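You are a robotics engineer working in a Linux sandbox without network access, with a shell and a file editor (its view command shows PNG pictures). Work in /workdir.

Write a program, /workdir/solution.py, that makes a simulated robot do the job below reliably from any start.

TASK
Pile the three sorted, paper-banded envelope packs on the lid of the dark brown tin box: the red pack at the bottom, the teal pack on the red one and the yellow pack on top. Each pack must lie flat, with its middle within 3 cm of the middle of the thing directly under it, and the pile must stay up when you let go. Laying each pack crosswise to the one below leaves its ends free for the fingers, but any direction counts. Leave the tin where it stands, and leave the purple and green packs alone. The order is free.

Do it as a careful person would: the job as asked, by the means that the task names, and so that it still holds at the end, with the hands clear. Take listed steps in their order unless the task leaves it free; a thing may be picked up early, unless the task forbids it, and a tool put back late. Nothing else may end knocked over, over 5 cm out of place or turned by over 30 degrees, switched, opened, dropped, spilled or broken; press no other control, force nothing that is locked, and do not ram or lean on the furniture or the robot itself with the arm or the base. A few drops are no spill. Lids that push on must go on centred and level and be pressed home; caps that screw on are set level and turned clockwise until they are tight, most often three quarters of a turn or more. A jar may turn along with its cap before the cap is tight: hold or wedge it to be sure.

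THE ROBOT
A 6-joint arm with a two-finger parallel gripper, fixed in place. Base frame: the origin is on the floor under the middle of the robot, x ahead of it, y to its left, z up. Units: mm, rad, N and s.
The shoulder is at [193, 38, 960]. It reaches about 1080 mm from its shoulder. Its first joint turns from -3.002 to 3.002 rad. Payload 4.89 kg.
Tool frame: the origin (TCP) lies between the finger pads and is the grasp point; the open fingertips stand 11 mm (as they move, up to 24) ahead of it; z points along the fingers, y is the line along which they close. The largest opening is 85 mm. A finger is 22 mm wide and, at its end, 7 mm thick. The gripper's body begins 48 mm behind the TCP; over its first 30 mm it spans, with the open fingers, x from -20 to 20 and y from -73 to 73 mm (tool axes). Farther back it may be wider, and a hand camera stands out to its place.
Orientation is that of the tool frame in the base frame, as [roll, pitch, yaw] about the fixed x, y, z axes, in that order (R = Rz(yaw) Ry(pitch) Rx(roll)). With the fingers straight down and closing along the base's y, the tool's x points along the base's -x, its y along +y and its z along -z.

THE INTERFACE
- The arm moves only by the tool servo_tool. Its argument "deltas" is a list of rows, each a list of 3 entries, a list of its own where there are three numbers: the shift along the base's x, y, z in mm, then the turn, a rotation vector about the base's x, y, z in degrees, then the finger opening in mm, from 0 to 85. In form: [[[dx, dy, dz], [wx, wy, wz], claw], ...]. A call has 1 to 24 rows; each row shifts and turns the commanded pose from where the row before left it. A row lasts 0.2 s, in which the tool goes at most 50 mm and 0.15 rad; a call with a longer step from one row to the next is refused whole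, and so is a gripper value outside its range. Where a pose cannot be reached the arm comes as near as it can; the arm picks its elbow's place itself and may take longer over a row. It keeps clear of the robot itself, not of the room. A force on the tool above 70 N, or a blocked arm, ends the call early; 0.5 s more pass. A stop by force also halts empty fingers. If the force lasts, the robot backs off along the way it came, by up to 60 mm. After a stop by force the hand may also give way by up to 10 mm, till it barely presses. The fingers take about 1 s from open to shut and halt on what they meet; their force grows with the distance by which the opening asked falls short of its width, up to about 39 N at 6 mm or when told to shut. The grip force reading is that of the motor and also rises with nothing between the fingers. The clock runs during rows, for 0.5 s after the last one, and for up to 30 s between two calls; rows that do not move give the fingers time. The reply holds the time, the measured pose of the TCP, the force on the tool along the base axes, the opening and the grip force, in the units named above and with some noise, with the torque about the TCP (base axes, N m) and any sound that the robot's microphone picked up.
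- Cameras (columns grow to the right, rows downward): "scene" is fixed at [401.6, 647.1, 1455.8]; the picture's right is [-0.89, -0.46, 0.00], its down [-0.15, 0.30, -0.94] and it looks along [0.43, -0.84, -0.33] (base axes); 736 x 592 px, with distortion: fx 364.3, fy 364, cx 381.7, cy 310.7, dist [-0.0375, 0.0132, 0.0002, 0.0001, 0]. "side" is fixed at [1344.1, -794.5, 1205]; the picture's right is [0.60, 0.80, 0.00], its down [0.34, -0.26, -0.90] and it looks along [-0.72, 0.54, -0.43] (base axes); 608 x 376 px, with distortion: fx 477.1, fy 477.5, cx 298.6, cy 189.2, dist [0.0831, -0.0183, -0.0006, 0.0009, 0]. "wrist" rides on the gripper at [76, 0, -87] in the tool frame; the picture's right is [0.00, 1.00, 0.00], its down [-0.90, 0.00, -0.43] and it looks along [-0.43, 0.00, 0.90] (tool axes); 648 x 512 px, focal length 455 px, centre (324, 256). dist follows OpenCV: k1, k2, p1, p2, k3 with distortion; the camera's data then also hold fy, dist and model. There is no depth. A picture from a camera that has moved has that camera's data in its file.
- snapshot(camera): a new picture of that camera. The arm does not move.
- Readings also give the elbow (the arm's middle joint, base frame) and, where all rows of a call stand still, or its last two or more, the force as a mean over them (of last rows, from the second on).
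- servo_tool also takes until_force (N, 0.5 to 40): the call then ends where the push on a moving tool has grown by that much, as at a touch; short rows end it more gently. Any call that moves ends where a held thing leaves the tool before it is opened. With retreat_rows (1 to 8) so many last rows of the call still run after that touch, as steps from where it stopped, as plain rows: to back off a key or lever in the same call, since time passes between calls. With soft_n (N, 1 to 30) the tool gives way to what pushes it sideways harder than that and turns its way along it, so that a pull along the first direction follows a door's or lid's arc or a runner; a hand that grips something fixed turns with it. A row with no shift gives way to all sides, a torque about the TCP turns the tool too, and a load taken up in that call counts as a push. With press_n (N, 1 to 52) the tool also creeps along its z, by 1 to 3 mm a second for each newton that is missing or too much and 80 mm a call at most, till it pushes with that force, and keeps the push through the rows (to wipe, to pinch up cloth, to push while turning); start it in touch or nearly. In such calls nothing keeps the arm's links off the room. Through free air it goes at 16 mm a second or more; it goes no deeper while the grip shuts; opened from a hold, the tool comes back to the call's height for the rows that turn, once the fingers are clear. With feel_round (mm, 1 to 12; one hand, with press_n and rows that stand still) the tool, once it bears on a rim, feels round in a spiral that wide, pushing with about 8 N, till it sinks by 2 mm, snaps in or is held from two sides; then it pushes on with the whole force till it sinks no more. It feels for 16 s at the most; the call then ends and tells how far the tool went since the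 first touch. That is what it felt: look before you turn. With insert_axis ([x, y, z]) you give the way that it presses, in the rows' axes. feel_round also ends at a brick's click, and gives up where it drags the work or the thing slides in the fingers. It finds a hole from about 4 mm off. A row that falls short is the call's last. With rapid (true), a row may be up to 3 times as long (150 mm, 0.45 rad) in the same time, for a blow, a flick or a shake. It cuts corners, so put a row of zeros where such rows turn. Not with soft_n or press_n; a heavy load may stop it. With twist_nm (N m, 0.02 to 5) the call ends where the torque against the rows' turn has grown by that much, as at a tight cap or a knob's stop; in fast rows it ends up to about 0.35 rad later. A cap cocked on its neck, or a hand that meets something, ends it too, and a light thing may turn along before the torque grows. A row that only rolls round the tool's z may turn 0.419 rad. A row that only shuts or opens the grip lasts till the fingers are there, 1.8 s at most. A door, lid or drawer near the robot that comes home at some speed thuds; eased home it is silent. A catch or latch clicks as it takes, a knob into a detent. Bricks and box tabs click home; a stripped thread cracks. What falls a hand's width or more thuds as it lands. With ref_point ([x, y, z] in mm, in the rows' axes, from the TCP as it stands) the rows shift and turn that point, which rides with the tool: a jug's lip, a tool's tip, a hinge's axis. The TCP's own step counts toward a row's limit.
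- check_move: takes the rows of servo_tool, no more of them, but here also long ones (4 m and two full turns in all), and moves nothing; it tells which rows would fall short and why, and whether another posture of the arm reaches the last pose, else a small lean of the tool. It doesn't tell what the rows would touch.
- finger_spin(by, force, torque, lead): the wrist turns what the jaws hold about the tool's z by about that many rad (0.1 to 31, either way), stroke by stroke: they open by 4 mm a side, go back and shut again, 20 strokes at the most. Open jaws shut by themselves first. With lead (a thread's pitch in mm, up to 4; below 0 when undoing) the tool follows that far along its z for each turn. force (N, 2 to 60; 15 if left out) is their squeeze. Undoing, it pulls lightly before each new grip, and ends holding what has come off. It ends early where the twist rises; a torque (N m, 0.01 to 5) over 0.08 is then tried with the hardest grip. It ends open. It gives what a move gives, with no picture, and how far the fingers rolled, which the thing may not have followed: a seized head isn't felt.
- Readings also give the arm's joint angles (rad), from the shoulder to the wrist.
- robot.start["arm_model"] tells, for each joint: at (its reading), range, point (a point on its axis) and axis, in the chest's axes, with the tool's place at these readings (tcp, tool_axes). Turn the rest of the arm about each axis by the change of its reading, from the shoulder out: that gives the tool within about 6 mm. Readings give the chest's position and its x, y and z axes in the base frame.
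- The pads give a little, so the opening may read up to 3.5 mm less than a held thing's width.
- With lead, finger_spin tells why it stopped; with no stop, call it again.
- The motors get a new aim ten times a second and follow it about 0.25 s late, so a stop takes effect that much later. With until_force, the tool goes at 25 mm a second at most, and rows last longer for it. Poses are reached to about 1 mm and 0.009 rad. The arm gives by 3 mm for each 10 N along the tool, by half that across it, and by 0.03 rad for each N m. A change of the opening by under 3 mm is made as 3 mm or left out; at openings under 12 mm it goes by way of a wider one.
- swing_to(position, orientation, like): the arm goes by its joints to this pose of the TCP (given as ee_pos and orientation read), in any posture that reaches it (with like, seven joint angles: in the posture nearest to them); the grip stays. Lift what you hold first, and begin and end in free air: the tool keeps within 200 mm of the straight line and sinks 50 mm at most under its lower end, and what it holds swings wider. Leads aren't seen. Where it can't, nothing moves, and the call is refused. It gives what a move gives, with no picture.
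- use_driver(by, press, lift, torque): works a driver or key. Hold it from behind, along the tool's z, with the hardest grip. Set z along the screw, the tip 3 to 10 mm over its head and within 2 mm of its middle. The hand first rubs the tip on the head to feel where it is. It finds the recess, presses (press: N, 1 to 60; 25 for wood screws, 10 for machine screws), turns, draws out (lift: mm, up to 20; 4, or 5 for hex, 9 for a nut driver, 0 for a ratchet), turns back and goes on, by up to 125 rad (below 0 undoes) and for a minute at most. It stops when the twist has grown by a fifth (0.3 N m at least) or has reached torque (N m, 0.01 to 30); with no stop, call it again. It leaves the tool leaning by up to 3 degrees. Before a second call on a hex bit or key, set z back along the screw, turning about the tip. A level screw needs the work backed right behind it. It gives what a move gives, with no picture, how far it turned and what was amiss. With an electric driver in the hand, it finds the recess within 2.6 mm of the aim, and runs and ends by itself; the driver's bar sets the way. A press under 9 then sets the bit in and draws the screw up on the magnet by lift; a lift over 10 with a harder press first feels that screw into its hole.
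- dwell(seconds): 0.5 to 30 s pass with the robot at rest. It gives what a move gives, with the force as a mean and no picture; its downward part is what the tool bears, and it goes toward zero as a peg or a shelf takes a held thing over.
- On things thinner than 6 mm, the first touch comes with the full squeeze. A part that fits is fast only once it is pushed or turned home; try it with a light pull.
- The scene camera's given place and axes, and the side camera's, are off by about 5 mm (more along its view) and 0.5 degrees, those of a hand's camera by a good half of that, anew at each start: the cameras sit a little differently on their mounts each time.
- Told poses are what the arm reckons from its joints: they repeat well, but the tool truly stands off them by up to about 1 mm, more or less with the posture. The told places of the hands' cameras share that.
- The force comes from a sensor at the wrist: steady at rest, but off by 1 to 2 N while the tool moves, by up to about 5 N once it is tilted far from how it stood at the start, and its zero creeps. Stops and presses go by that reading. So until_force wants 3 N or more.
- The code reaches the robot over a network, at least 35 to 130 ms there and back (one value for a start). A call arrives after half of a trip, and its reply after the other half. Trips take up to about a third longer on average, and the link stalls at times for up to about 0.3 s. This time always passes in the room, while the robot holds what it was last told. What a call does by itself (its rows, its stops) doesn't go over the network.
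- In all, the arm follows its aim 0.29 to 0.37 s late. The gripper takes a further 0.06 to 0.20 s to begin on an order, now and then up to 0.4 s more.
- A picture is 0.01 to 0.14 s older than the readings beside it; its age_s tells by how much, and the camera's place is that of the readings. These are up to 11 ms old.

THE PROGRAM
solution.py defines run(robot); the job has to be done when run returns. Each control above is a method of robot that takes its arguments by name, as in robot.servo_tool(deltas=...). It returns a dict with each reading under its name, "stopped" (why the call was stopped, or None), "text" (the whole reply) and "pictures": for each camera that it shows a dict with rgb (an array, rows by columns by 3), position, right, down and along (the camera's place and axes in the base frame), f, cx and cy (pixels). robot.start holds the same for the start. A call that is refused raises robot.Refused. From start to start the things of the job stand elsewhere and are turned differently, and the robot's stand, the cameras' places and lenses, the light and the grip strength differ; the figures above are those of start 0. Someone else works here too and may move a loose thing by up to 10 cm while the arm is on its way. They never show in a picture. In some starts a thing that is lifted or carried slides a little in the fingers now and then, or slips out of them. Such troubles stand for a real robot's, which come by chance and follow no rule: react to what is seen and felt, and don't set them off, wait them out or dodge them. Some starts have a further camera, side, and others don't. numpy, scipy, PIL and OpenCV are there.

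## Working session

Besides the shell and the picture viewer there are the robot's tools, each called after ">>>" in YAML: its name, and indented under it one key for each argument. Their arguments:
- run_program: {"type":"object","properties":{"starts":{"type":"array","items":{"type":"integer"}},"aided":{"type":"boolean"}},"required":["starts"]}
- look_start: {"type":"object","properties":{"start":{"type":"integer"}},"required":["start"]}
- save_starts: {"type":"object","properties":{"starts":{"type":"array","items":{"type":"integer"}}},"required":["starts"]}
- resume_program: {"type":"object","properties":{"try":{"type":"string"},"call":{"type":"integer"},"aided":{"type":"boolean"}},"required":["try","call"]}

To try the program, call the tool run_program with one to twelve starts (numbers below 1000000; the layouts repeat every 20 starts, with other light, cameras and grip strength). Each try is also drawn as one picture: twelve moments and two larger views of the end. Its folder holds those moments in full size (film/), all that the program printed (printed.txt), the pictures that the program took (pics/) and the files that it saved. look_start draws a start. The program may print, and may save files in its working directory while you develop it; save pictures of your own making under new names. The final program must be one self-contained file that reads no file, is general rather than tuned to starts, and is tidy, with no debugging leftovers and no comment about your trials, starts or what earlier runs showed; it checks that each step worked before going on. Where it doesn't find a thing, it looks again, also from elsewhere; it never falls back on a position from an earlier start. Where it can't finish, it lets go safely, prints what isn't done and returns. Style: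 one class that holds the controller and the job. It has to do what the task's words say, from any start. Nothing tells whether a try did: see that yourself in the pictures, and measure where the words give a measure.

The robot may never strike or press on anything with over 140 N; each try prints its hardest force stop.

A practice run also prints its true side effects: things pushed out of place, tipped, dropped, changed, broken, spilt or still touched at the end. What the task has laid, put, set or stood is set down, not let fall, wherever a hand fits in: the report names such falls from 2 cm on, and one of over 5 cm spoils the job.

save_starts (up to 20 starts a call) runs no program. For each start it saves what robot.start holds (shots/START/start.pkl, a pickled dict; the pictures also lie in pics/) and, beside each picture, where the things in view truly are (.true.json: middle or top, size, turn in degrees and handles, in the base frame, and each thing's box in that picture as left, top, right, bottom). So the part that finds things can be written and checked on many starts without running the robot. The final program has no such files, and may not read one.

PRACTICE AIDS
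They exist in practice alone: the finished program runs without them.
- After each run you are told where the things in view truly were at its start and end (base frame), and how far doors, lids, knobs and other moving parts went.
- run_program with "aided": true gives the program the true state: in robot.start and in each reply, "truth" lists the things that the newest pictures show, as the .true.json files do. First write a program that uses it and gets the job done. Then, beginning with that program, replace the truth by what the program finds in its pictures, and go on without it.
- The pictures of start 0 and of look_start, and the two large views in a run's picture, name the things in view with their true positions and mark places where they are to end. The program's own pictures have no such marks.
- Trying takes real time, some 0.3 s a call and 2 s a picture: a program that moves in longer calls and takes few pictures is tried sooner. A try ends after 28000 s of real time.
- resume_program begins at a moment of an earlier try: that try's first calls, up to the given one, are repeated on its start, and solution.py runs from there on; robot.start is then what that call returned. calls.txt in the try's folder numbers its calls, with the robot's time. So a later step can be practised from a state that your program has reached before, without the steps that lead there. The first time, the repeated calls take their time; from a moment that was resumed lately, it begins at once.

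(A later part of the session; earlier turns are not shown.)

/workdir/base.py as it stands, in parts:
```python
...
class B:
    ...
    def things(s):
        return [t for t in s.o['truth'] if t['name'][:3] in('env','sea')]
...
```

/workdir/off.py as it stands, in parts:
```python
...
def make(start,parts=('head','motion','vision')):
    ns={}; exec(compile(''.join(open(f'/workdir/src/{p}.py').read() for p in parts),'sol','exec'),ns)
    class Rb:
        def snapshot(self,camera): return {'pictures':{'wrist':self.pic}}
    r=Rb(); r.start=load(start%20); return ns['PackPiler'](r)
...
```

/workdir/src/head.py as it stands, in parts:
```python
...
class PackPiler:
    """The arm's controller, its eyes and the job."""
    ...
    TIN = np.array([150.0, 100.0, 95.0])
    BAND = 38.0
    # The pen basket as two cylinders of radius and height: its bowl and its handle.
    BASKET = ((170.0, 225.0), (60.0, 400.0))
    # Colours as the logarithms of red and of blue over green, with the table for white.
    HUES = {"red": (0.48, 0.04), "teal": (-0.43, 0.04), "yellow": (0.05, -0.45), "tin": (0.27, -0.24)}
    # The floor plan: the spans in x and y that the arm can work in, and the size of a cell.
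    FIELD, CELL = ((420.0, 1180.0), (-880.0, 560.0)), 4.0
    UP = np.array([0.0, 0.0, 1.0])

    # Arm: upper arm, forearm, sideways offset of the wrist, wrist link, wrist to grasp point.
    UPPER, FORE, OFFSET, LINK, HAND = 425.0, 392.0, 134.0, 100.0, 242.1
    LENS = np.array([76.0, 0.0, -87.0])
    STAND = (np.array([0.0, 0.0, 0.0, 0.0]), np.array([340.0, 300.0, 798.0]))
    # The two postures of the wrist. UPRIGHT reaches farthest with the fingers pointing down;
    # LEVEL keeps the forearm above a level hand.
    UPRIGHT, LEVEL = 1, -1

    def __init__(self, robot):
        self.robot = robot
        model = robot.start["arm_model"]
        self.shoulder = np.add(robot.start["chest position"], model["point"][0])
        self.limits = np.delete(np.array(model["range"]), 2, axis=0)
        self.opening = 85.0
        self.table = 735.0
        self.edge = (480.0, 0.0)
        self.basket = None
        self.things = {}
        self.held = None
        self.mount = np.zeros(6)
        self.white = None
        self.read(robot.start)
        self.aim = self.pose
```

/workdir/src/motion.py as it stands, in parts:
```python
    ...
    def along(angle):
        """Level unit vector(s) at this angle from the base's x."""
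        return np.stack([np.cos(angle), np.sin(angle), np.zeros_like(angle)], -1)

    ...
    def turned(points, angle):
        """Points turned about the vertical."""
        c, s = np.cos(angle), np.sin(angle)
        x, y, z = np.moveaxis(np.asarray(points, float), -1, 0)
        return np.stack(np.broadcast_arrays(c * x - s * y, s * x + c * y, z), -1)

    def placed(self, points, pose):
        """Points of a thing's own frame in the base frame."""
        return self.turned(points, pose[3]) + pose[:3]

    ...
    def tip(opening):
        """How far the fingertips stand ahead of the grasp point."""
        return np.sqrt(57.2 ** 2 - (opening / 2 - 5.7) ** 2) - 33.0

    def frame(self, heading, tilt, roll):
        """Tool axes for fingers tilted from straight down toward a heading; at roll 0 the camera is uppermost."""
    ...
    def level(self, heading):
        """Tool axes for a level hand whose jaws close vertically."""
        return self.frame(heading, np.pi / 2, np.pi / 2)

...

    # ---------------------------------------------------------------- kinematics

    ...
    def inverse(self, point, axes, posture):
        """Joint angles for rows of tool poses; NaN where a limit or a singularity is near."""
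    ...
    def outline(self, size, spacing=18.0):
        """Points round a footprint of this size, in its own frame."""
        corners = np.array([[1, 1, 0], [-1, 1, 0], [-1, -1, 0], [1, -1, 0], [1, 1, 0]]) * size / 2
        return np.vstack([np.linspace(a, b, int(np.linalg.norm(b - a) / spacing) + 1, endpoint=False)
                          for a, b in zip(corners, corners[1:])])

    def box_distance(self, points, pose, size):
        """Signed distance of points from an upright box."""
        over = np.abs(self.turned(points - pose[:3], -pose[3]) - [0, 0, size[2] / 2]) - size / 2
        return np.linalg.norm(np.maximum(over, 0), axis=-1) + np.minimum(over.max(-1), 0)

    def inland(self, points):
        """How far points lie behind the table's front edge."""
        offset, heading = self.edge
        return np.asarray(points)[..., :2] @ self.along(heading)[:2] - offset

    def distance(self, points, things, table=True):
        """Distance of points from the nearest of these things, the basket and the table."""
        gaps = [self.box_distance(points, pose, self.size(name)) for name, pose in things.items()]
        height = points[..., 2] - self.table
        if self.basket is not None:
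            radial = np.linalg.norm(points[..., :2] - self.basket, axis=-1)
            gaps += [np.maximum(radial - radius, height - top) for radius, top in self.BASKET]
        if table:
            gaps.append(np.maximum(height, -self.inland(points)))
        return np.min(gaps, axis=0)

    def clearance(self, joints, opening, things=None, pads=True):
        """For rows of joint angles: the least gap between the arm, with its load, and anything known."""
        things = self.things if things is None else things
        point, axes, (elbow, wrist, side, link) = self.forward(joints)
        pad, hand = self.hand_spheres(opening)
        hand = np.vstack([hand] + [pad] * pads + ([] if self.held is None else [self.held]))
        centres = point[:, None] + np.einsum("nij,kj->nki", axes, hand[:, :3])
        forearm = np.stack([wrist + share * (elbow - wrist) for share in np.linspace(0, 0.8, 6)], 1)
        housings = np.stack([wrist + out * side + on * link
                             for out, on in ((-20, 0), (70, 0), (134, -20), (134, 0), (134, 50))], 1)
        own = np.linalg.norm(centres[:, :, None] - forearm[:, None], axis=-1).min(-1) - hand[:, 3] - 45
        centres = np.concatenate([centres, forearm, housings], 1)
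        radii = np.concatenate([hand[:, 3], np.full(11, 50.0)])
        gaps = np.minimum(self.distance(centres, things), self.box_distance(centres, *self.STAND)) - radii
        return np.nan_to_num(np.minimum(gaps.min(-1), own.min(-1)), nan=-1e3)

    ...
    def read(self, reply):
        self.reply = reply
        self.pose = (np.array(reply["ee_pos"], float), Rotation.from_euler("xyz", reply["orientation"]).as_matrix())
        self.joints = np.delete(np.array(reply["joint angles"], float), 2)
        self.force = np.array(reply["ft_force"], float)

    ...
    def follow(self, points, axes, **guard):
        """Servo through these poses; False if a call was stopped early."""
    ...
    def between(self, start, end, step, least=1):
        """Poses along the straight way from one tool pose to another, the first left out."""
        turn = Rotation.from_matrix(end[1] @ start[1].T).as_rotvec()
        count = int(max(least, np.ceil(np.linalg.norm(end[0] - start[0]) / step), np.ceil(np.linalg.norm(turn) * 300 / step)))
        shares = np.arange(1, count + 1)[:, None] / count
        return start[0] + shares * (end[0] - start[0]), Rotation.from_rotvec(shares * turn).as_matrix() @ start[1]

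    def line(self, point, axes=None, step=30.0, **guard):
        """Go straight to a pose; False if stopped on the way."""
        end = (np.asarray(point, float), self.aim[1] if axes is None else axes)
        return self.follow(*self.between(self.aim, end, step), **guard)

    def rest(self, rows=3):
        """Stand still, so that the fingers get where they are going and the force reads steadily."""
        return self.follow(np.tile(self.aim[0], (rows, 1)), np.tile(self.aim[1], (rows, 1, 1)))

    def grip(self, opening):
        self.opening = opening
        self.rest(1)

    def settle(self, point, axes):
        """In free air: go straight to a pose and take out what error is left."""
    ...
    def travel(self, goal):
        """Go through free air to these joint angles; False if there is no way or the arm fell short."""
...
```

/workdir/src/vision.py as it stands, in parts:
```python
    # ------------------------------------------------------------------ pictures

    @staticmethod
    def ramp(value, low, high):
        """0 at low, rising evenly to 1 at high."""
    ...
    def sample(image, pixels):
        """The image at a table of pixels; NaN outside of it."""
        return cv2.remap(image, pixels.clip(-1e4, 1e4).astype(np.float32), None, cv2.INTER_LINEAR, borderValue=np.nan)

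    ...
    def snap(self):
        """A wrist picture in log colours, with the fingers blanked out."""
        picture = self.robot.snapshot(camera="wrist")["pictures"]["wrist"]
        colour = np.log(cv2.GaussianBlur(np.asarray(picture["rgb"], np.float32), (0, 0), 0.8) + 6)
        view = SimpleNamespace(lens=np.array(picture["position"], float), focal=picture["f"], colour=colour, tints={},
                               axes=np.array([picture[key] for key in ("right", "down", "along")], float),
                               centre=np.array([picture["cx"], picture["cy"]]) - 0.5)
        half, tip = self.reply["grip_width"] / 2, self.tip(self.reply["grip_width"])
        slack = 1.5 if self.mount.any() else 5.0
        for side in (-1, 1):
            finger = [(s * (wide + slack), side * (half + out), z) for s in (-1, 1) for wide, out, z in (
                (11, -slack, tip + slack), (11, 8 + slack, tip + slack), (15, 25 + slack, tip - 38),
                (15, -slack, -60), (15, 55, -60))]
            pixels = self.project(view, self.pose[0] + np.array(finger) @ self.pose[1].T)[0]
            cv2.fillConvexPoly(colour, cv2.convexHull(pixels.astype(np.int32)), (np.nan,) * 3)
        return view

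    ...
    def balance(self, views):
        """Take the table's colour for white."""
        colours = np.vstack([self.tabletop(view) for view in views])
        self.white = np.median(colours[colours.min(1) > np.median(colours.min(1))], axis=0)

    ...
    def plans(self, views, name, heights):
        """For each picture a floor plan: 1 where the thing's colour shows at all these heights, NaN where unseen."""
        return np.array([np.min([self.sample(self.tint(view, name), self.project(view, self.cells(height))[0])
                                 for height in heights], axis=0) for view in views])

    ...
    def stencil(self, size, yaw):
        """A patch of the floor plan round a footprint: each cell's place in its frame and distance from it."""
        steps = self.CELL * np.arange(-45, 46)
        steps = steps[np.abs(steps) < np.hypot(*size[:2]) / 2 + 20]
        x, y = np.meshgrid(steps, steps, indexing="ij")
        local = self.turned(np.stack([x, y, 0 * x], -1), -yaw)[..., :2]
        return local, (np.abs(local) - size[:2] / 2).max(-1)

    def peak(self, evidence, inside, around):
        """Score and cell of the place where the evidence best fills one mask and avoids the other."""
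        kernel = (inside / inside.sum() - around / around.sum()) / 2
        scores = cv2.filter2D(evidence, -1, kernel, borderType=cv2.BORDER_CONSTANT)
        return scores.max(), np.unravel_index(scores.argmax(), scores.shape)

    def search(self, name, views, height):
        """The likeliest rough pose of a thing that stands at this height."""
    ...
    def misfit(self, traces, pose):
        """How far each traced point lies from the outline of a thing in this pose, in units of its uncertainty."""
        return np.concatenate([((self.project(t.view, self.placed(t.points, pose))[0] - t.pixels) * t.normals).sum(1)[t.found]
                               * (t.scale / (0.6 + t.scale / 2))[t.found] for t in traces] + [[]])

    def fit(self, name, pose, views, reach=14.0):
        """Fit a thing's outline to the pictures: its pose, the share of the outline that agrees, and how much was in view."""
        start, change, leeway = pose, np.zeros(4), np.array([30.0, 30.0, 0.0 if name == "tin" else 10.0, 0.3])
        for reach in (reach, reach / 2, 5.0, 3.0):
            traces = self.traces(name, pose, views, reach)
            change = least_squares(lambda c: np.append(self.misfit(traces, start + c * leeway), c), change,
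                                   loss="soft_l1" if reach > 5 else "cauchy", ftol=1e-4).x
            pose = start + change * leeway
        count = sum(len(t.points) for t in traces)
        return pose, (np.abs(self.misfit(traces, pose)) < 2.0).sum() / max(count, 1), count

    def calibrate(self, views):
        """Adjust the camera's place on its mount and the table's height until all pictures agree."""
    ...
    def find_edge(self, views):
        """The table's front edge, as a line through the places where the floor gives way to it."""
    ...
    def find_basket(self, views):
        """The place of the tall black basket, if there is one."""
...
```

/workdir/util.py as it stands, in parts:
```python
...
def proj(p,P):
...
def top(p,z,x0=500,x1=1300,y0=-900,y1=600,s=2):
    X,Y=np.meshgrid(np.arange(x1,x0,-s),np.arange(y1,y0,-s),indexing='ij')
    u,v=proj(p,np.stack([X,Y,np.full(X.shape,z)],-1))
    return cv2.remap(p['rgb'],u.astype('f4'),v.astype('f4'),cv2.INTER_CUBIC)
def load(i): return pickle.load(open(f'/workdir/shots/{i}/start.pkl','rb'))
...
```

```bash
cd /workdir && python3 - <<'E'
from util import *
ims=[]
for i in range(20):
    P=load(i)['pictures']
    for cam in ('side',):
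        if cam not in P: continue
        p=P[cam]; m=cv2.resize((255*(p['rgb']/255.)**.6).astype('u1'),None,fx=2,fy=2)
        C=np.array([[180,-225,798],[180,115,798],[-110,115,798],[-110,-225,798.]]); u,v=proj(p,C)
        if u.min()<-1000: continue
        cv2.polylines(m,[(2*np.stack([u,v],1)).astype('i4')],True,(0,255,0),1)
        c=cv2.getRectSubPix(m,(400,300),(float(2*u.mean()),float(2*v.mean()))); cv2.putText(c,str(i),(3,14),0,.5,(255,255,0)); ims.append(c)
while len(ims)%4: ims.append(ims[0]*0)
cv2.imwrite('v/a.png',np.vstack([np.hstack(ims[k:k+4]) for k in range(0,len(ims),4)])[...,::-1])
E
```

```text
(no output)
```

View /workdir/v/a.png

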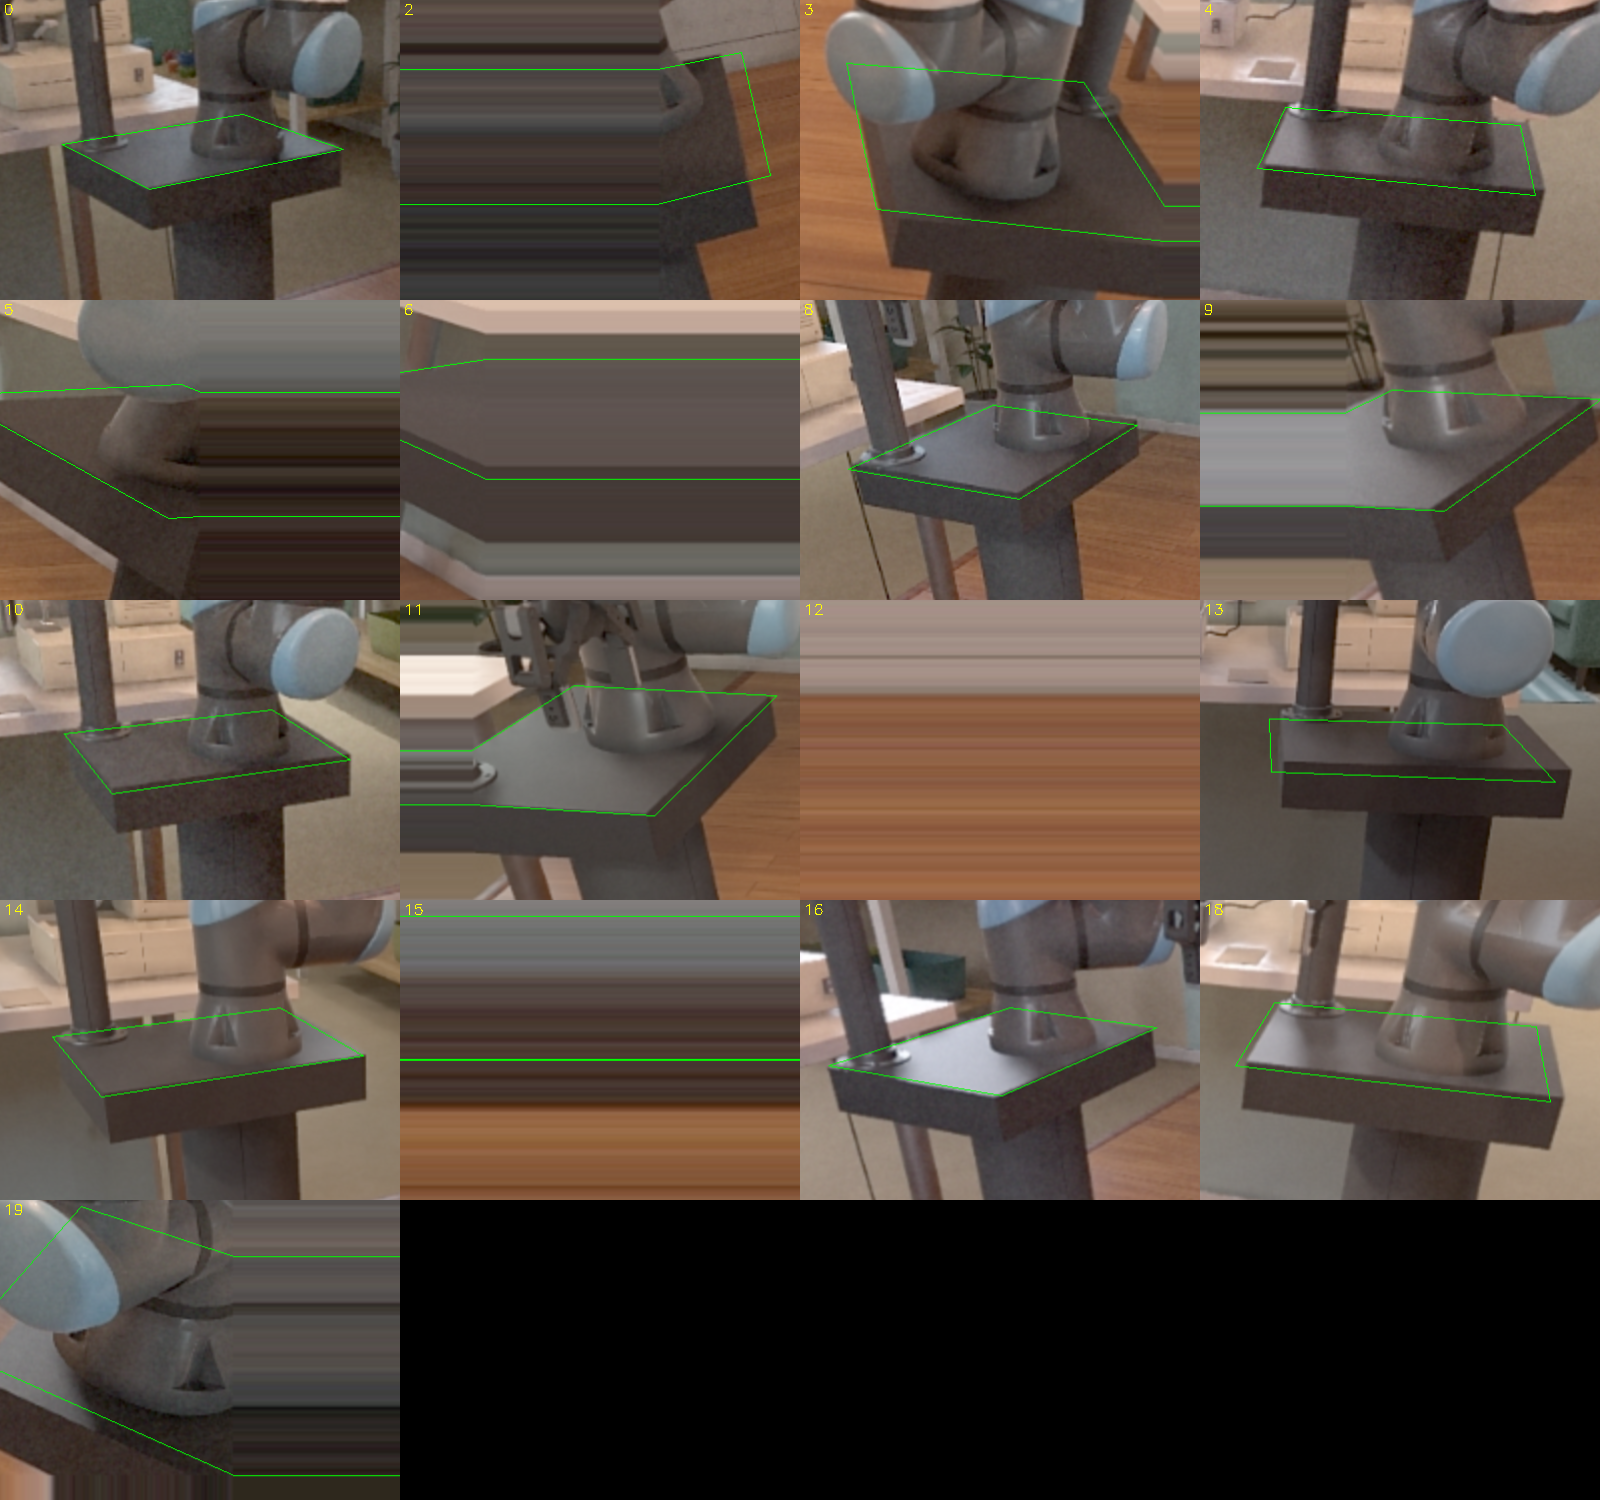

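```bash
cd /workdir && python3 - <<'E'
s=open('src/head.py').read()
s=s.replace("STAND = (np.array([0.0, 0.0, 0.0, 0.0]), np.array([340.0, 300.0, 798.0]))","STAND = (np.array([35.0, -55.0, 0.0, 0.0]), np.array([300.0, 350.0, 800.0]))")
s=s.replace('''    def __init__(self, robot):''','''    # Finger openings for pressing on a pack, for reaching round it and for letting go of it.
    PRESSING, REACHING, RELEASING = 70.0, 44.0, 25.0
    # How far the hand stands off before a pinch, hovers over the pile, and keeps its lower finger from it.
    STAND_OFF, HOVER, FINGER_GAP = 55.0, 42.0, 9.0
    # The offset from the thing underneath that the job allows, and that from which a pack is put right.
    ALLOWED, UNTIDY = 30.0, 22.0

    def __init__(self, robot):''')
s=s.replace('''        self.basket = None
''','''        self.table_felt = False
        self.basket = None
        self.clutter = None
''')
open('src/head.py','w').write(s)

s=open('src/motion.py').read()
s=s.replace('''    @staticmethod
    def half_turn''','''    def compose(self, outer, inner):
        """Poses that are given in the frame of others, in the base frame."""
        return np.concatenate([self.turned(inner[..., :3], outer[..., 3]) + outer[..., :3], outer[..., 3:] + inner[..., 3:]], -1)

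    def relative(self, outer, pose):
        """Poses of the base frame in the frame of others."""
        return np.concatenate([self.turned(pose[..., :3] - outer[..., :3], -outer[..., 3]), pose[..., 3:] - outer[..., 3:]], -1)

    @staticmethod
    def half_turn''')
s=s.replace('''    # ---------------------------------------------------------------- kinematics''','''    def top(self, name):
        return self.things[name][2] + self.size(name)[2]

    def others(self, name):
        return {other: pose for other, pose in self.things.items() if other != name}

    # ---------------------------------------------------------------- kinematics''')
s=s.replace("def distance(self, points, things, table=True):","def distance(self, points, things):")
s=s.replace('''        if table:
            gaps.append(np.maximum(height, -self.inland(points)))
        return np.min(gaps, axis=0)''','''        return np.min(gaps + [np.maximum(height, -self.inland(points))], axis=0)''')
s=s.replace("things=None, pads=True):","things=None, pads=True, load=True):").replace("([] if self.held is None else [self.held])","[self.held] * (load and self.held is not None)")
s=s.replace('''        """Go straight to a pose; False if stopped on the way."""
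        end = (np.asarray(point, float), self.aim[1] if axes is None else axes)
        return self.follow(*self.between(self.aim, end, step), **guard)
''','''        """Go straight to a pose; False if stopped on the way."""
        end = (np.asarray(point, float), self.aim[1] if axes is None else axes)
        if self.follow(*self.between(self.aim, end, step), **guard):
            return True
        # The gripper may take a pack that it only presses on for one that it holds and loses.
        mistaken = self.held is None and "left the tool" in self.reply["stopped"]
        return mistaken and self.follow(*self.between(self.aim, end, step), **guard)
''')
open('src/motion.py','w').write(s)

s=open('src/vision.py').read()
s=s.replace('''        picture = self.robot.snapshot''','''        self.rest(1)
        picture = self.robot.snapshot''')
s=s.replace('''    def fit(self, name, pose, views, reach=14.0):
        """Fit a thing's outline to the pictures: its pose, the share of the outline that agrees, and how much was in view."""
        start, change, leeway = pose, np.zeros(4), np.array([30.0, 30.0, 0.0 if name == "tin" else 10.0, 0.3])
''','''    def fit(self, name, pose, views, reach=14.0, any_height=False):
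        """Fit a thing's outline to the pictures: its pose, and the share and number of outline points that agree."""
        start, change, leeway = pose, np.zeros(4), np.array([30.0, 30.0, 10.0 * any_height, 0.3])
''')
s=s.replace('''        count = sum(len(t.points) for t in traces)
        return pose, (np.abs(self.misfit(traces, pose)) < 2.0).sum() / max(count, 1), count
''','''        agreeing = np.sum(np.abs(self.misfit(traces, pose)) < 2.0)
        return pose, agreeing / max(sum(len(t.points) for t in traces), 1), agreeing
''')
s=s.replace('''        return score

''','''
    def find_clutter(self, views):
        """Mark the cells where neither bare table nor a known thing was seen."""
        cells = self.cells(self.table)
        bare = (self.plans(views, "table", [self.table]) > 0.5).any(0) | (self.inland(cells) < 10)
        for name, pose in self.things.items():
            bare |= self.box_distance(self.cells(pose[2]), pose, self.size(name)) < 12 + 0.7 * (self.top(name) - self.table)
        self.clutter = cv2.morphologyEx((~bare).astype(np.uint8), cv2.MORPH_OPEN, np.ones((3, 3)))

''')
open('src/vision.py','w').write(s)
E
cat > src/look.py <<'E'
    # ------------------------------------------------------------------- looking

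    @staticmethod
    def require(condition, trouble):
        if not condition:
            raise RuntimeError(trouble)

    def locate(self, name, views, guesses):
        """Find a thing in these pictures, near one of the guesses or else anywhere; False if it is not in them."""
        heights = {self.table} | {self.top(other) for other in self.others(name) if name != "tin"}
        searched = ((self.search(name, views, height), 30) for height in sorted(heights))
        for guess, least in itertools.chain(((guess, 18) for guess in guesses), searched):
            pose, share, count = self.fit(name, guess, views)
            if share > (0.55 if name == "tin" else 0.65) and count >= least:
                self.things[name] = pose
                return True
        return False

    def lookouts(self, attempt):
        """Postures from which the whole front of the table is in view; they differ from one attempt to the next."""
        scatter = np.random.default_rng(attempt).uniform(-1, 1, (len(self.LOOKOUTS), 4)) * min(attempt, 1)
        for x, y, z, roll in self.LOOKOUTS + scatter * [15, 40, 15, 12]:
            points = np.array([[x, y, z - drop] for drop in (0, 25, 50)])
            joints = self.inverse(points, self.frame(0.0, 0.0, np.radians(roll)), self.UPRIGHT)
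            yield from joints[np.isfinite(joints[:, 0])][:1]

    def orient(self, views):
        """From the first pictures: white, the table, and the camera's place on its mount."""
        self.balance(views)
        self.require(self.find_edge(views), "the table's edge was not found")
        for name in ("tin",) + self.ORDER:
            pose, share, _ = self.fit(name, self.search(name, views, self.table), views)
            if share > 0.25:
                self.things[name] = pose
        self.require(len(self.things) > 1, "the tin and the packs were not found")
        self.calibrate(views)

    def survey(self, attempt):
        """Look the whole table over and find everything anew."""
        self.opening = 85.0
        views = [self.snap() for joints in self.lookouts(attempt) if self.travel(joints)]
        self.require(len(views) > 2, "the arm could not get a view of the table")
        if not self.mount.any():
            self.orient(views)
        self.require(self.find_edge(views), "the table's edge was not found")
        self.find_basket(views)
        before = dict(self.things)
        for name in sorted(self.ORDER, key=lambda pack: -before[pack][2] if pack in before else -np.inf) + ["tin"]:
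            guesses, covered = [], False
            if name in before:
                guesses.append(before[name])
                for cover, pose in self.others(name).items():
                    if abs(pose[2] - self.top(name)) < 4:
                        covered = True
                        if cover in before and np.linalg.norm(pose[:2] - before[cover][:2]) > 20:
                            guesses.append(self.compose(pose, self.relative(before[cover], before[name])))
            if not self.locate(name, views, guesses):
                self.things.pop(name, None)
                if covered:
                    self.things[name] = guesses[-1]
        self.find_clutter(views)

    def viewpoints(self, name):
        """Postures from which a thing is seen whole from above, the handiest first."""
        target = np.append(self.things[name][:2], self.top(name))
        outward = np.arctan2(target[1] - self.shoulder[1], target[0] - self.shoulder[0])
        grid = np.radians(list(itertools.product((-35, 0, 35), (0, 15, 30, 45), range(-180, 180, 45))))
        axes = self.frame(outward + grid[:, 0], grid[:, 1], grid[:, 2])
        sight = axes @ [-0.3, 0.0, 0.954]
        joints = self.inverse(target - 340 * sight - axes @ self.LENS, axes, np.sign(self.joints[4]))
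        cost = np.abs(joints - self.joints).max(1) + 8 * (1 + sight[:, 2])
        usable = self.clearance(joints, self.opening) > 30
        return joints[usable][np.argsort(cost[usable])]

    def look(self, name):
        """Measure a thing from above, from several sides if need be."""
        tried = []
        for joints in self.viewpoints(name):
            if len(tried) < 3 and all(np.abs(joints - other).max() > 0.7 for other in tried):
                tried.append(joints)
                if self.travel(joints):
                    pose, share, count = self.fit(name, self.things[name], [self.snap()])
                    if share > 0.65 and count >= 28:
                        self.things[name] = pose
                        return
        raise RuntimeError(f"{self.called(name)} is no longer where it was")

    def glimpse(self, name, expected, view):
        """The pose of a pack right in front of the camera, or None if it is not about where it is expected."""
        pose, share, count = self.fit(name, expected, [view], reach=22.0, any_height=True)
        return pose if share > 0.6 and count >= 18 and abs(pose[2] - expected[2]) < 12 else None

E
cat > src/plan.py <<'E'
    # ------------------------------------------------------------------ planning

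    def level_joints(self, hands, back=0.0, up=0.0):
        """Joint angles for rows of level hand poses [x, y, z, heading], drawn back and raised by so much."""
        return self.inverse(hands[..., :3] - back * self.along(hands[..., 3]) + up * self.UP, self.level(hands[..., 3]), self.LEVEL)

    def pinches(self, name, pose):
        """The level hand poses that can pinch an overhanging pack, and what speaks against each."""
        x, y, heading = (a.ravel() for a in np.meshgrid(np.arange(-52, 53, 4.0), np.arange(-34.5, 35, 5.75),
                                                        np.radians(np.arange(-75, 41, 7.5))))
        depth = np.minimum(self.PACK[0] / 2 - np.abs(x), self.PACK[1] / 2 - np.abs(y))
        tips = self.placed(np.stack([x, y, np.full(x.shape, self.PACK[2] / 2)], -1), pose)
        hands = np.column_stack([tips - self.tip(self.PACK[2]) * self.along(heading), heading])
        keep = (depth < 30) & (self.inland(tips) < -12)
        hands, depth = hands[keep], depth[keep]
        keep = self.clearance(self.level_joints(hands), self.PACK[2], {name: pose}, pads=False) > 2
        hands, depth = hands[keep], depth[keep]
        ways = [self.level_joints(hands, back, up) for back, up in ((0, 0), (self.STAND_OFF, 0), (self.STAND_OFF, 80), (0, 80))]
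        gap = np.min([self.clearance(joints, self.REACHING, self.others(name)) for joints in ways], axis=0)
        bend = np.abs(np.array(ways)[..., 4]).min(0)
        cost = 1.2 * np.maximum(26 - depth, 0) + np.maximum(18 - gap, 0) + 15 * np.maximum(0.6 - bend, 0)
        return hands[gap > 8], cost[gap > 8]

    def plan_laying(self, name, support, holds, headings, costs):
        """Of these ways to hold a pack, the best one to lay it on the support: cost, its number and the hand's pose."""
        place, size = self.things[support], self.size(support)
        number, heading = (a.ravel() for a in np.meshgrid(np.arange(len(holds)), np.radians(np.arange(-90, 46, 5))))
        finger = np.array([[self.tip(self.PACK[2]) - back, s * wide, 0] for back, wide in ((0, 11), (45, 15)) for s in (-1, 1)])
        corners = self.turned(finger - holds[number, None, :3], heading[:, None])
        sides = self.along(place[3] + np.arange(4) * np.pi / 2)
        shifts = np.maximum(size[[0, 1, 0, 1]] / 2 + self.FINGER_GAP - (corners @ sides.T).min(1), 0)
        offset = shifts.min(1)
        centres = place[:3] + size[2] * self.UP + offset[:, None] * sides[shifts.argmin(1)]
        hands = np.column_stack([centres - self.turned(holds[number, :3], heading), heading])
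        cost = costs[number] + offset + 2 * np.abs(heading - headings[number])
        best = np.flatnonzero((offset < self.ALLOWED + 8) & np.isfinite(self.level_joints(hands)[:, 0]))
        best = best[np.argsort(cost[best])[:700]]
        ways = [self.level_joints(hands[best], back, up) for back, up in ((0, 0), (self.STAND_OFF, 0), (0, self.HOVER), (self.STAND_OFF, 90))]
        gap = np.min([self.clearance(joints, self.RELEASING, self.others(name), load=False) for joints in ways], axis=0)
        bend = np.abs(np.array(ways)[..., 4]).min(0)
        cost = np.where(gap > 2.5, cost[best] + np.maximum(8 - gap, 0) + 15 * np.maximum(0.6 - bend, 0), np.inf)
        if not np.isfinite(cost).any():
            return np.inf, None, None
        return cost.min(), number[best[cost.argmin()]], hands[best[cost.argmin()]]

    def plan_transfer(self, name, pose, support):
        """The best pinch of a pack in this pose for laying it on the support: its cost and the hand's pose."""
        hands, costs = self.pinches(name, pose)
        cost, number, _ = self.plan_laying(name, support, self.relative(hands, pose), hands[:, 3], costs)
        return cost, None if number is None else hands[number]

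    def tracks(self, name, things):
        """For each place along the table's edge, the best free track of two legs that a pack can slide there on."""
        pose, cells = self.things[name], self.cells(self.table + 8)
        gaps = [self.CELL * cv2.distanceTransform(1 - self.clutter, cv2.DIST_L2, 5)]
        gaps += [self.box_distance(cells, place, self.size(other)) for other, place in things.items()]
        footprint = (self.stencil(self.PACK, pose[3])[1] <= 0).astype(np.uint8)
        room = cv2.erode(np.min(gaps, axis=0).astype(np.float32), footprint)

        offset, heading = self.edge
        inset = np.clip(np.abs(self.along(pose[3] - heading)) @ self.PACK / 2 - 46, 16, 30)
        along_edge = self.along(heading + np.pi / 2)[:2]
        stations = (offset + inset) * self.along(heading)[:2] + (pose[:2] @ along_edge + np.arange(-700, 701, 25))[:, None] * along_edge
        bends = pose[:2] + np.array(list(itertools.product(range(-360, 41, 40), range(-320, 321, 40))))
        bends = np.vstack([pose[:2], bends[self.inland(bends) > inset + 40]])
        shares = np.linspace(0, 1, 25)[:, None]
        first = pose[:2] + shares * (bends - pose[:2])[:, None]
        second = bends[:, None, None] + shares * (stations - bends[:, None])[:, :, None]
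        points = np.concatenate([np.broadcast_to(first[:, None], second.shape), second], 2).reshape(-1, 50, 2)
        gap = np.nan_to_num(self.sample(room, ((points - cells[0, 0, :2]) / self.CELL)[..., ::-1]), nan=-50)
        steps = np.linalg.norm(np.diff(points, axis=1, prepend=points[:, :1]), axis=-1)
        free = (gap >= np.minimum(gap[:, :1] - 3 + 0.06 * steps.cumsum(1), 10)).all(1)
        cost = np.where(free, (steps * (1 + np.maximum(35 - gap, 0) / 8)).sum(1) / 40, np.inf).reshape(len(bends), -1)
        tracks = [(cost[bend, i], np.array([pose[:2], bends[bend], stations[i]])) for i, bend in enumerate(cost.argmin(0))]
        return sorted((track for track in tracks if np.isfinite(track[0])), key=lambda track: track[0])

    def plan_press(self, name, track):
        """How to press on a pack all along a track: the grasp point at the touch and the tool's axes, or None."""
        pose = self.things[name]
        outward = np.degrees(np.arctan2(pose[1] - self.shoulder[1], pose[0] - self.shoulder[0]))
        stances = [(heading, 0, 0) for heading in range(-180, 180, 30)]
        stances += [(outward + turn, tilt, roll) for turn in range(-60, 61, 20) for tilt, roll in ((15, 0), (15, 180), (30, 0), (40, 0))]
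        heading, tilt, roll, x, y = np.array([(*np.radians(stance), x, y) for stance in stances for x in (-15, 0, 20) for y in (-10, 0, 10)]).T
        axes = self.frame(heading, tilt, roll)
        # The fingertips bear on the pack with their lower edge.
        bearing = self.tip(self.PRESSING) * axes[..., 2] - 11 * np.sign(np.round(axes[:, 2:, 0], 3)) * axes[..., 0]
        spot = np.stack([pose[0] + x, pose[1] + y, np.full(x.shape, self.top(name))], -1)
        tips = spot[:, None] + np.array([-1, 1])[:, None] * (self.PRESSING / 2 + 4) * axes[:, None, :, 1]
        cost = 6 * tilt + np.hypot(x, y) / 6
        keep = (self.box_distance(tips, pose - [0, 0, 100, 0], self.PACK + [0, 0, 300]) < -10).all(1)
        keep &= (self.inland(tips[..., :2] + track[-1] - track[0]) > 12).all(1)
        shifts = np.vstack([np.linspace(a, b, 8) for a, b in zip(track, track[1:])]) - track[0]
        shifts = np.vstack([[(0, 0, 110), (0, 0, 55)], np.pad(shifts, ((0, 0), (0, 1))), [(*shifts[-1], 60)]])
        points, axes, cost = (spot - bearing)[keep], axes[keep], cost[keep]
        joints = self.inverse(points[:, None] + shifts, axes[:, None], self.UPRIGHT)
        gap = self.clearance(joints.reshape(-1, 6), self.PRESSING, self.others(name)).reshape(joints.shape[:2])
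        usable = (gap.min(1) > 9) & (np.abs(np.diff(joints, axis=1)).max((1, 2)) < 1.0)
        if not usable.any():
            return None
        cost = cost + np.maximum(14 - gap, 0).mean(1) + np.abs(joints[:, 0, 5]) / 3 + 10 * np.maximum(0.7 - joints[:, 0, 2], 0)
        best = np.argmin(np.where(usable, cost, np.inf))
        return points[best], axes[best]

    def plan_slide(self, name, appraise):
        """The cheapest way to slide a pack to the edge, given what each place there costs: track and press, or None."""
        best, plan = np.inf, None
        for cost, track in self.tracks(name, self.others(name)):
            if cost + 5 >= best:
                break
            cost += appraise(np.append(track[-1], self.things[name][2:]))
            if cost < best and (press := self.plan_press(name, track)):
                best, plan = cost, (track, *press)
        return plan

E
cat > src/job.py <<'E'
    # ------------------------------------------------------------------- the job

    @staticmethod
    def called(name):
        return "the tin" if name == "tin" else f"the {name} pack"

    def touch(self, height, reach):
        """Feel downward for a surface that the hand should meet at this height; False if there is none in reach."""
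        point = self.aim[0] * [1, 1, 0]
        if not self.line(point + (height + reach) * self.UP, until_force=5):
            return True
        self.rest()
        self.unloaded = self.force[2]
        return not self.line(point + (height - 0.7 * reach) * self.UP, step=reach / 14, until_force=4.5)

    def drag(self, goal):
        """Move the pressing fingers to a place, keeping their pressure even."""
        start = self.aim[0][:2]
        for point in np.linspace(start, goal, int(np.linalg.norm(goal - start) / 70) + 2)[1:]:
            self.rest()
            height = self.aim[0][2] + np.clip((self.force[2] - self.unloaded - 5.5) / 3, -2.0, 2.0)
            self.line(np.append(self.aim[0][:2], height))
            self.require(self.line(np.append(point, height), step=12), "the hand was stopped while sliding a pack")

    def follow_pack(self, name, expected):
        """Note where the pack under the hand is now."""
        pose = self.glimpse(name, np.append(expected, self.things[name][2:]), self.snap())
        self.require(pose is not None, f"{self.called(name)} is not under the fingers")
        self.things[name] = np.array([*pose[:2], self.things[name][2], pose[3]])

    def learn_height(self, error):
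        """Correct the table's height, which the pictures cannot tell from the camera's place along the fingers."""
        self.table += error
        self.mount[:3] -= error * np.array([0.0, -0.43, 0.9])
        self.things = {name: pose + [0, 0, error, 0] for name, pose in self.things.items()}
        self.table_felt = True

    def slide(self, name, track, point, axes):
        """Press on a pack and slide it along a track until it overhangs the table's edge."""
        self.opening = self.PRESSING
        above = point + 110 * self.UP
        self.require(self.travel(self.inverse(above, axes, self.UPRIGHT)[0]) and self.settle(above, axes),
                     f"the arm could not get over {self.called(name)}")
        touched = self.touch(point[2], 8.0 if self.table_felt else 14.0)
        error = self.pose[0][2] - point[2]
        self.require(touched and error < (5 if self.table_felt else 12), f"{self.called(name)} was not felt where it was seen")
        self.follow_pack(name, track[0])
        self.require(np.linalg.norm(self.things[name][:2] - track[0]) < 10, f"{self.called(name)} has been moved")
        if not self.table_felt:
            self.learn_height(error)
        last_leg = track[2] - track[1]
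        short = track[2] - last_leg * min(1.0, 30 / max(np.linalg.norm(last_leg), 1.0))
        for goal in (track[1], short, track[2]):
            if np.linalg.norm(goal - self.things[name][:2]) > 4:
                self.drag(self.aim[0][:2] + goal - self.things[name][:2])
                if goal is track[2]:
                    self.line(self.aim[0] + 60 * self.UP)
                self.follow_pack(name, goal)
        self.line(np.append(self.aim[0][:2], point[2] + 60))

    def bring_to_edge(self, name, support):
        """Slide a pack to the handiest place at the edge; False if another had to be slid out of its way instead."""
        plan = self.plan_slide(name, lambda pose: self.plan_transfer(name, pose, support)[0])
        if plan:
            self.slide(name, *plan)
            return True
        for other in self.ORDER[self.ORDER.index(name) + 1:]:
            tracks = self.tracks(name, {n: pose for n, pose in self.others(name).items() if n != other})
            if other in self.things and tracks:
                lane = tracks[0][1][1:, 1]
                plan = self.plan_slide(other, lambda pose: 0 if np.abs(pose[1] - lane).min() > 220 else np.inf)
                if plan:
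                    self.slide(other, *plan)
                    return False
        raise RuntimeError(f"there is no free way to slide {self.called(name)} to the table's edge")

    def hand(self):
        """The level hand's measured pose: x, y, z and heading."""
        return np.append(self.pose[0], np.arctan2(self.pose[1][1, 2], self.pose[1][0, 2]))

    def go_level(self, hand, back=0.0, up=0.0):
        """Take the level hand through free air to a pose, drawn back and raised by so much."""
        joints = self.level_joints(hand, back, up)[0]
        return np.isfinite(joints[0]) and self.travel(joints) and self.settle(
            hand[:3] - back * self.along(hand[3]) + up * self.UP, self.level(hand[3]))

    def gripping(self):
        return self.PACK[2] - 5 < self.reply["grip_width"] < self.PACK[2] + 3

    def take(self, hold):
        """Count a pack that lies like this in the level hand as part of the hand."""
        rim = self.placed(self.outline(self.PACK) + self.PACK[2] / 2 * self.UP, hold)
        self.held = np.column_stack([rim @ self.level(0.0), np.full(len(rim), self.PACK[2] / 2)])

    def seen_hold(self, name, expected):
        """How the camera sees the pack lie in the hand, or None."""
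        view = self.snap()
        pose = self.glimpse(name, self.compose(self.hand(), expected), view)
        return None if pose is None else self.relative(self.hand(), pose)

    def pinch(self, name, hand):
        """Pinch an overhanging pack and lift it. Gives its pose in the hand, as it is and as the camera sees it."""
        self.opening = self.REACHING
        self.require(self.go_level(hand, self.STAND_OFF), f"the arm could not get in front of {self.called(name)}")
        self.require(self.line(hand[:3], step=5, until_force=5), f"the fingers met something at {self.called(name)}")
        self.grip(0.0)
        self.rest(2)
        self.require(self.gripping(), f"the fingers missed {self.called(name)}")
        hold = self.relative(self.hand(), self.things[name])
        hold[2] = -self.PACK[2] / 2
        seen = self.seen_hold(name, hold)
        self.require(seen is not None and np.linalg.norm(seen[:2] - hold[:2]) < 12, f"{self.called(name)} is not held as planned")
        self.take(hold)
        self.origin = hand
        del self.things[name]
        self.line(hand[:3] + 15 * self.UP, step=5)
        self.line(hand[:3] + 70 * self.UP, step=15)
        self.require(self.gripping(), f"{self.called(name)} slipped out of the fingers")
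        return hold, seen

    def let_go(self):
        """Open the level hand a little, draw it back and raise it."""
        self.held = None
        self.grip(max(self.opening, self.RELEASING))
        self.rest(2)
        self.line(self.aim[0] - self.STAND_OFF * self.aim[1][:, 2], step=8)
        self.line(self.aim[0] + 90 * self.UP)

    def lay(self, name, support, hold, seen):
        """Carry the held pack to the pile and set it down on the support."""
        for _ in range(4):
            hand = self.plan_laying(name, support, hold[None], self.hand()[3:], np.zeros(1))[2]
            self.require(hand is not None, f"{self.called(name)} cannot be laid as it is held")
            arrived = self.go_level(hand, up=self.HOVER)
            self.require(self.gripping(), f"{self.called(name)} slipped out of the fingers")
            self.require(arrived, "the arm could not get over the pile")
            now = self.seen_hold(name, seen)
            self.require(now is not None, f"{self.called(name)} has shifted in the fingers")
            if np.linalg.norm(now[:2] - seen[:2]) < 3:
                break
            hold, seen = hold + (now - seen) * [1, 1, 0, 1], now
            self.take(hold)
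        touched = self.touch(hand[2], 10.0)
        self.require(self.gripping(), f"{self.called(name)} slipped out of the fingers")
        self.require(touched and abs(self.pose[0][2] - hand[2]) < 4, f"{self.called(name)} did not come to lie on {self.called(support)}")
        self.things[name] = np.array([*self.compose(self.hand(), hold)[:2], self.top(support), hand[3] + hold[3]])
        self.let_go()

    def back_off(self):
        """After trouble: lay back what the hand holds, and get the hand clear."""
        if self.held is not None and self.gripping():
            self.line(np.append(self.aim[0][:2], self.aim[0][2] + 25))
            if self.go_level(self.origin, up=60):
                self.touch(self.origin[2], 10.0)
                self.let_go()
        elif self.held is None and abs(self.pose[1][2, 2]) < 0.2:
            self.let_go()
        else:
            self.held = None
            self.line(np.append(self.aim[0][:2], max(self.aim[0][2], self.table + 200)))

    def pile(self):
        """What lies in the pile in the right order, from the tin up."""
        pile = ["tin"] if "tin" in self.things else []
        for name in self.ORDER:
            if not pile or name not in self.things or abs(self.things[name][2] - self.top(pile[-1])) > 4:
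                break
            pile.append(name)
        return pile

    def offset(self, name, support):
        return np.linalg.norm(self.things[name][:2] - self.things[support][:2])

    def advance(self):
        """Take the next step toward the finished pile; True if it stands finished."""
        pile = self.pile()
        self.require(pile, "the tin was not found")
        support = pile[-1]
        self.look(support)
        if len(pile) > len(self.ORDER):
            return True
        name = self.ORDER[len(pile) - 1]
        self.require(name in self.things, f"{self.called(name)} was not found")
        if self.bring_to_edge(name, support):
            hand = self.plan_transfer(name, self.things[name], support)[1]
            self.require(hand is not None, f"{self.called(name)} cannot be pinched where it lies")
            self.lay(name, support, *self.pinch(name, hand))
        return False

    def run(self):
        for attempt in range(14):
            try:
                self.survey(attempt)
                if self.advance():
                    break
            except (RuntimeError, self.robot.Refused) as trouble:
                print(f"Starting this step anew: {trouble}.")
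                self.back_off()
        pile = self.pile()
        for support, name in zip(pile, pile[1:]):
            print(f"{name} on {support}: {self.offset(name, support):.0f} mm off centre")


def run(robot):
    PackPiler(robot).run()
E
python3 - <<'E'
s=open('/workdir/src/head.py').read()
s=s.replace('''    UP = np.array''','''    # Where the hand goes to overlook the table: x, y, z and its roll in degrees.
    LOOKOUTS = np.array([(540, -480, 1190, 163), (680, -300, 1100, -110), (620, -150, 1190, 180), (680, -50, 1140, 110), (620, 170, 1190, 180)], float)
    UP = np.array''')
s=s.replace('''        self.held = None
''','''        self.held = None
        self.origin = None
        self.unloaded = 0.0
''')
open('/workdir/src/head.py','w').write(s)
E
cat > t8.py <<'E'
from off import *
import sys,off
np.set_printoptions(precision=1,suppress=True,linewidth=200)
ALL=('head','motion','vision','look','plan','job')
b=make(0,ALL); print(b.frame(-.3,0,np.pi).round(2), b.frame(0,0,np.radians(163)).round(2),b.frame(0,0,np.radians(197)).round(2))
for a in range(14): print(len(list(b.lookouts(a))),end=' ')
E
python3 t8.py
```

```text
[[-1.   0.3  0. ]
 [ 0.3  1.  -0. ]
 [ 0.   0.  -1. ]] [[-1.  -0.3  0. ]
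 [-0.3  1.   0. ]
 [ 0.   0.  -1. ]] [[-1.   0.3  0. ]
 [ 0.3  1.   0. ]
 [-0.   0.  -1. ]]
5 5 5 5 5 5 5 5 5 5 5 5 5 5 
```

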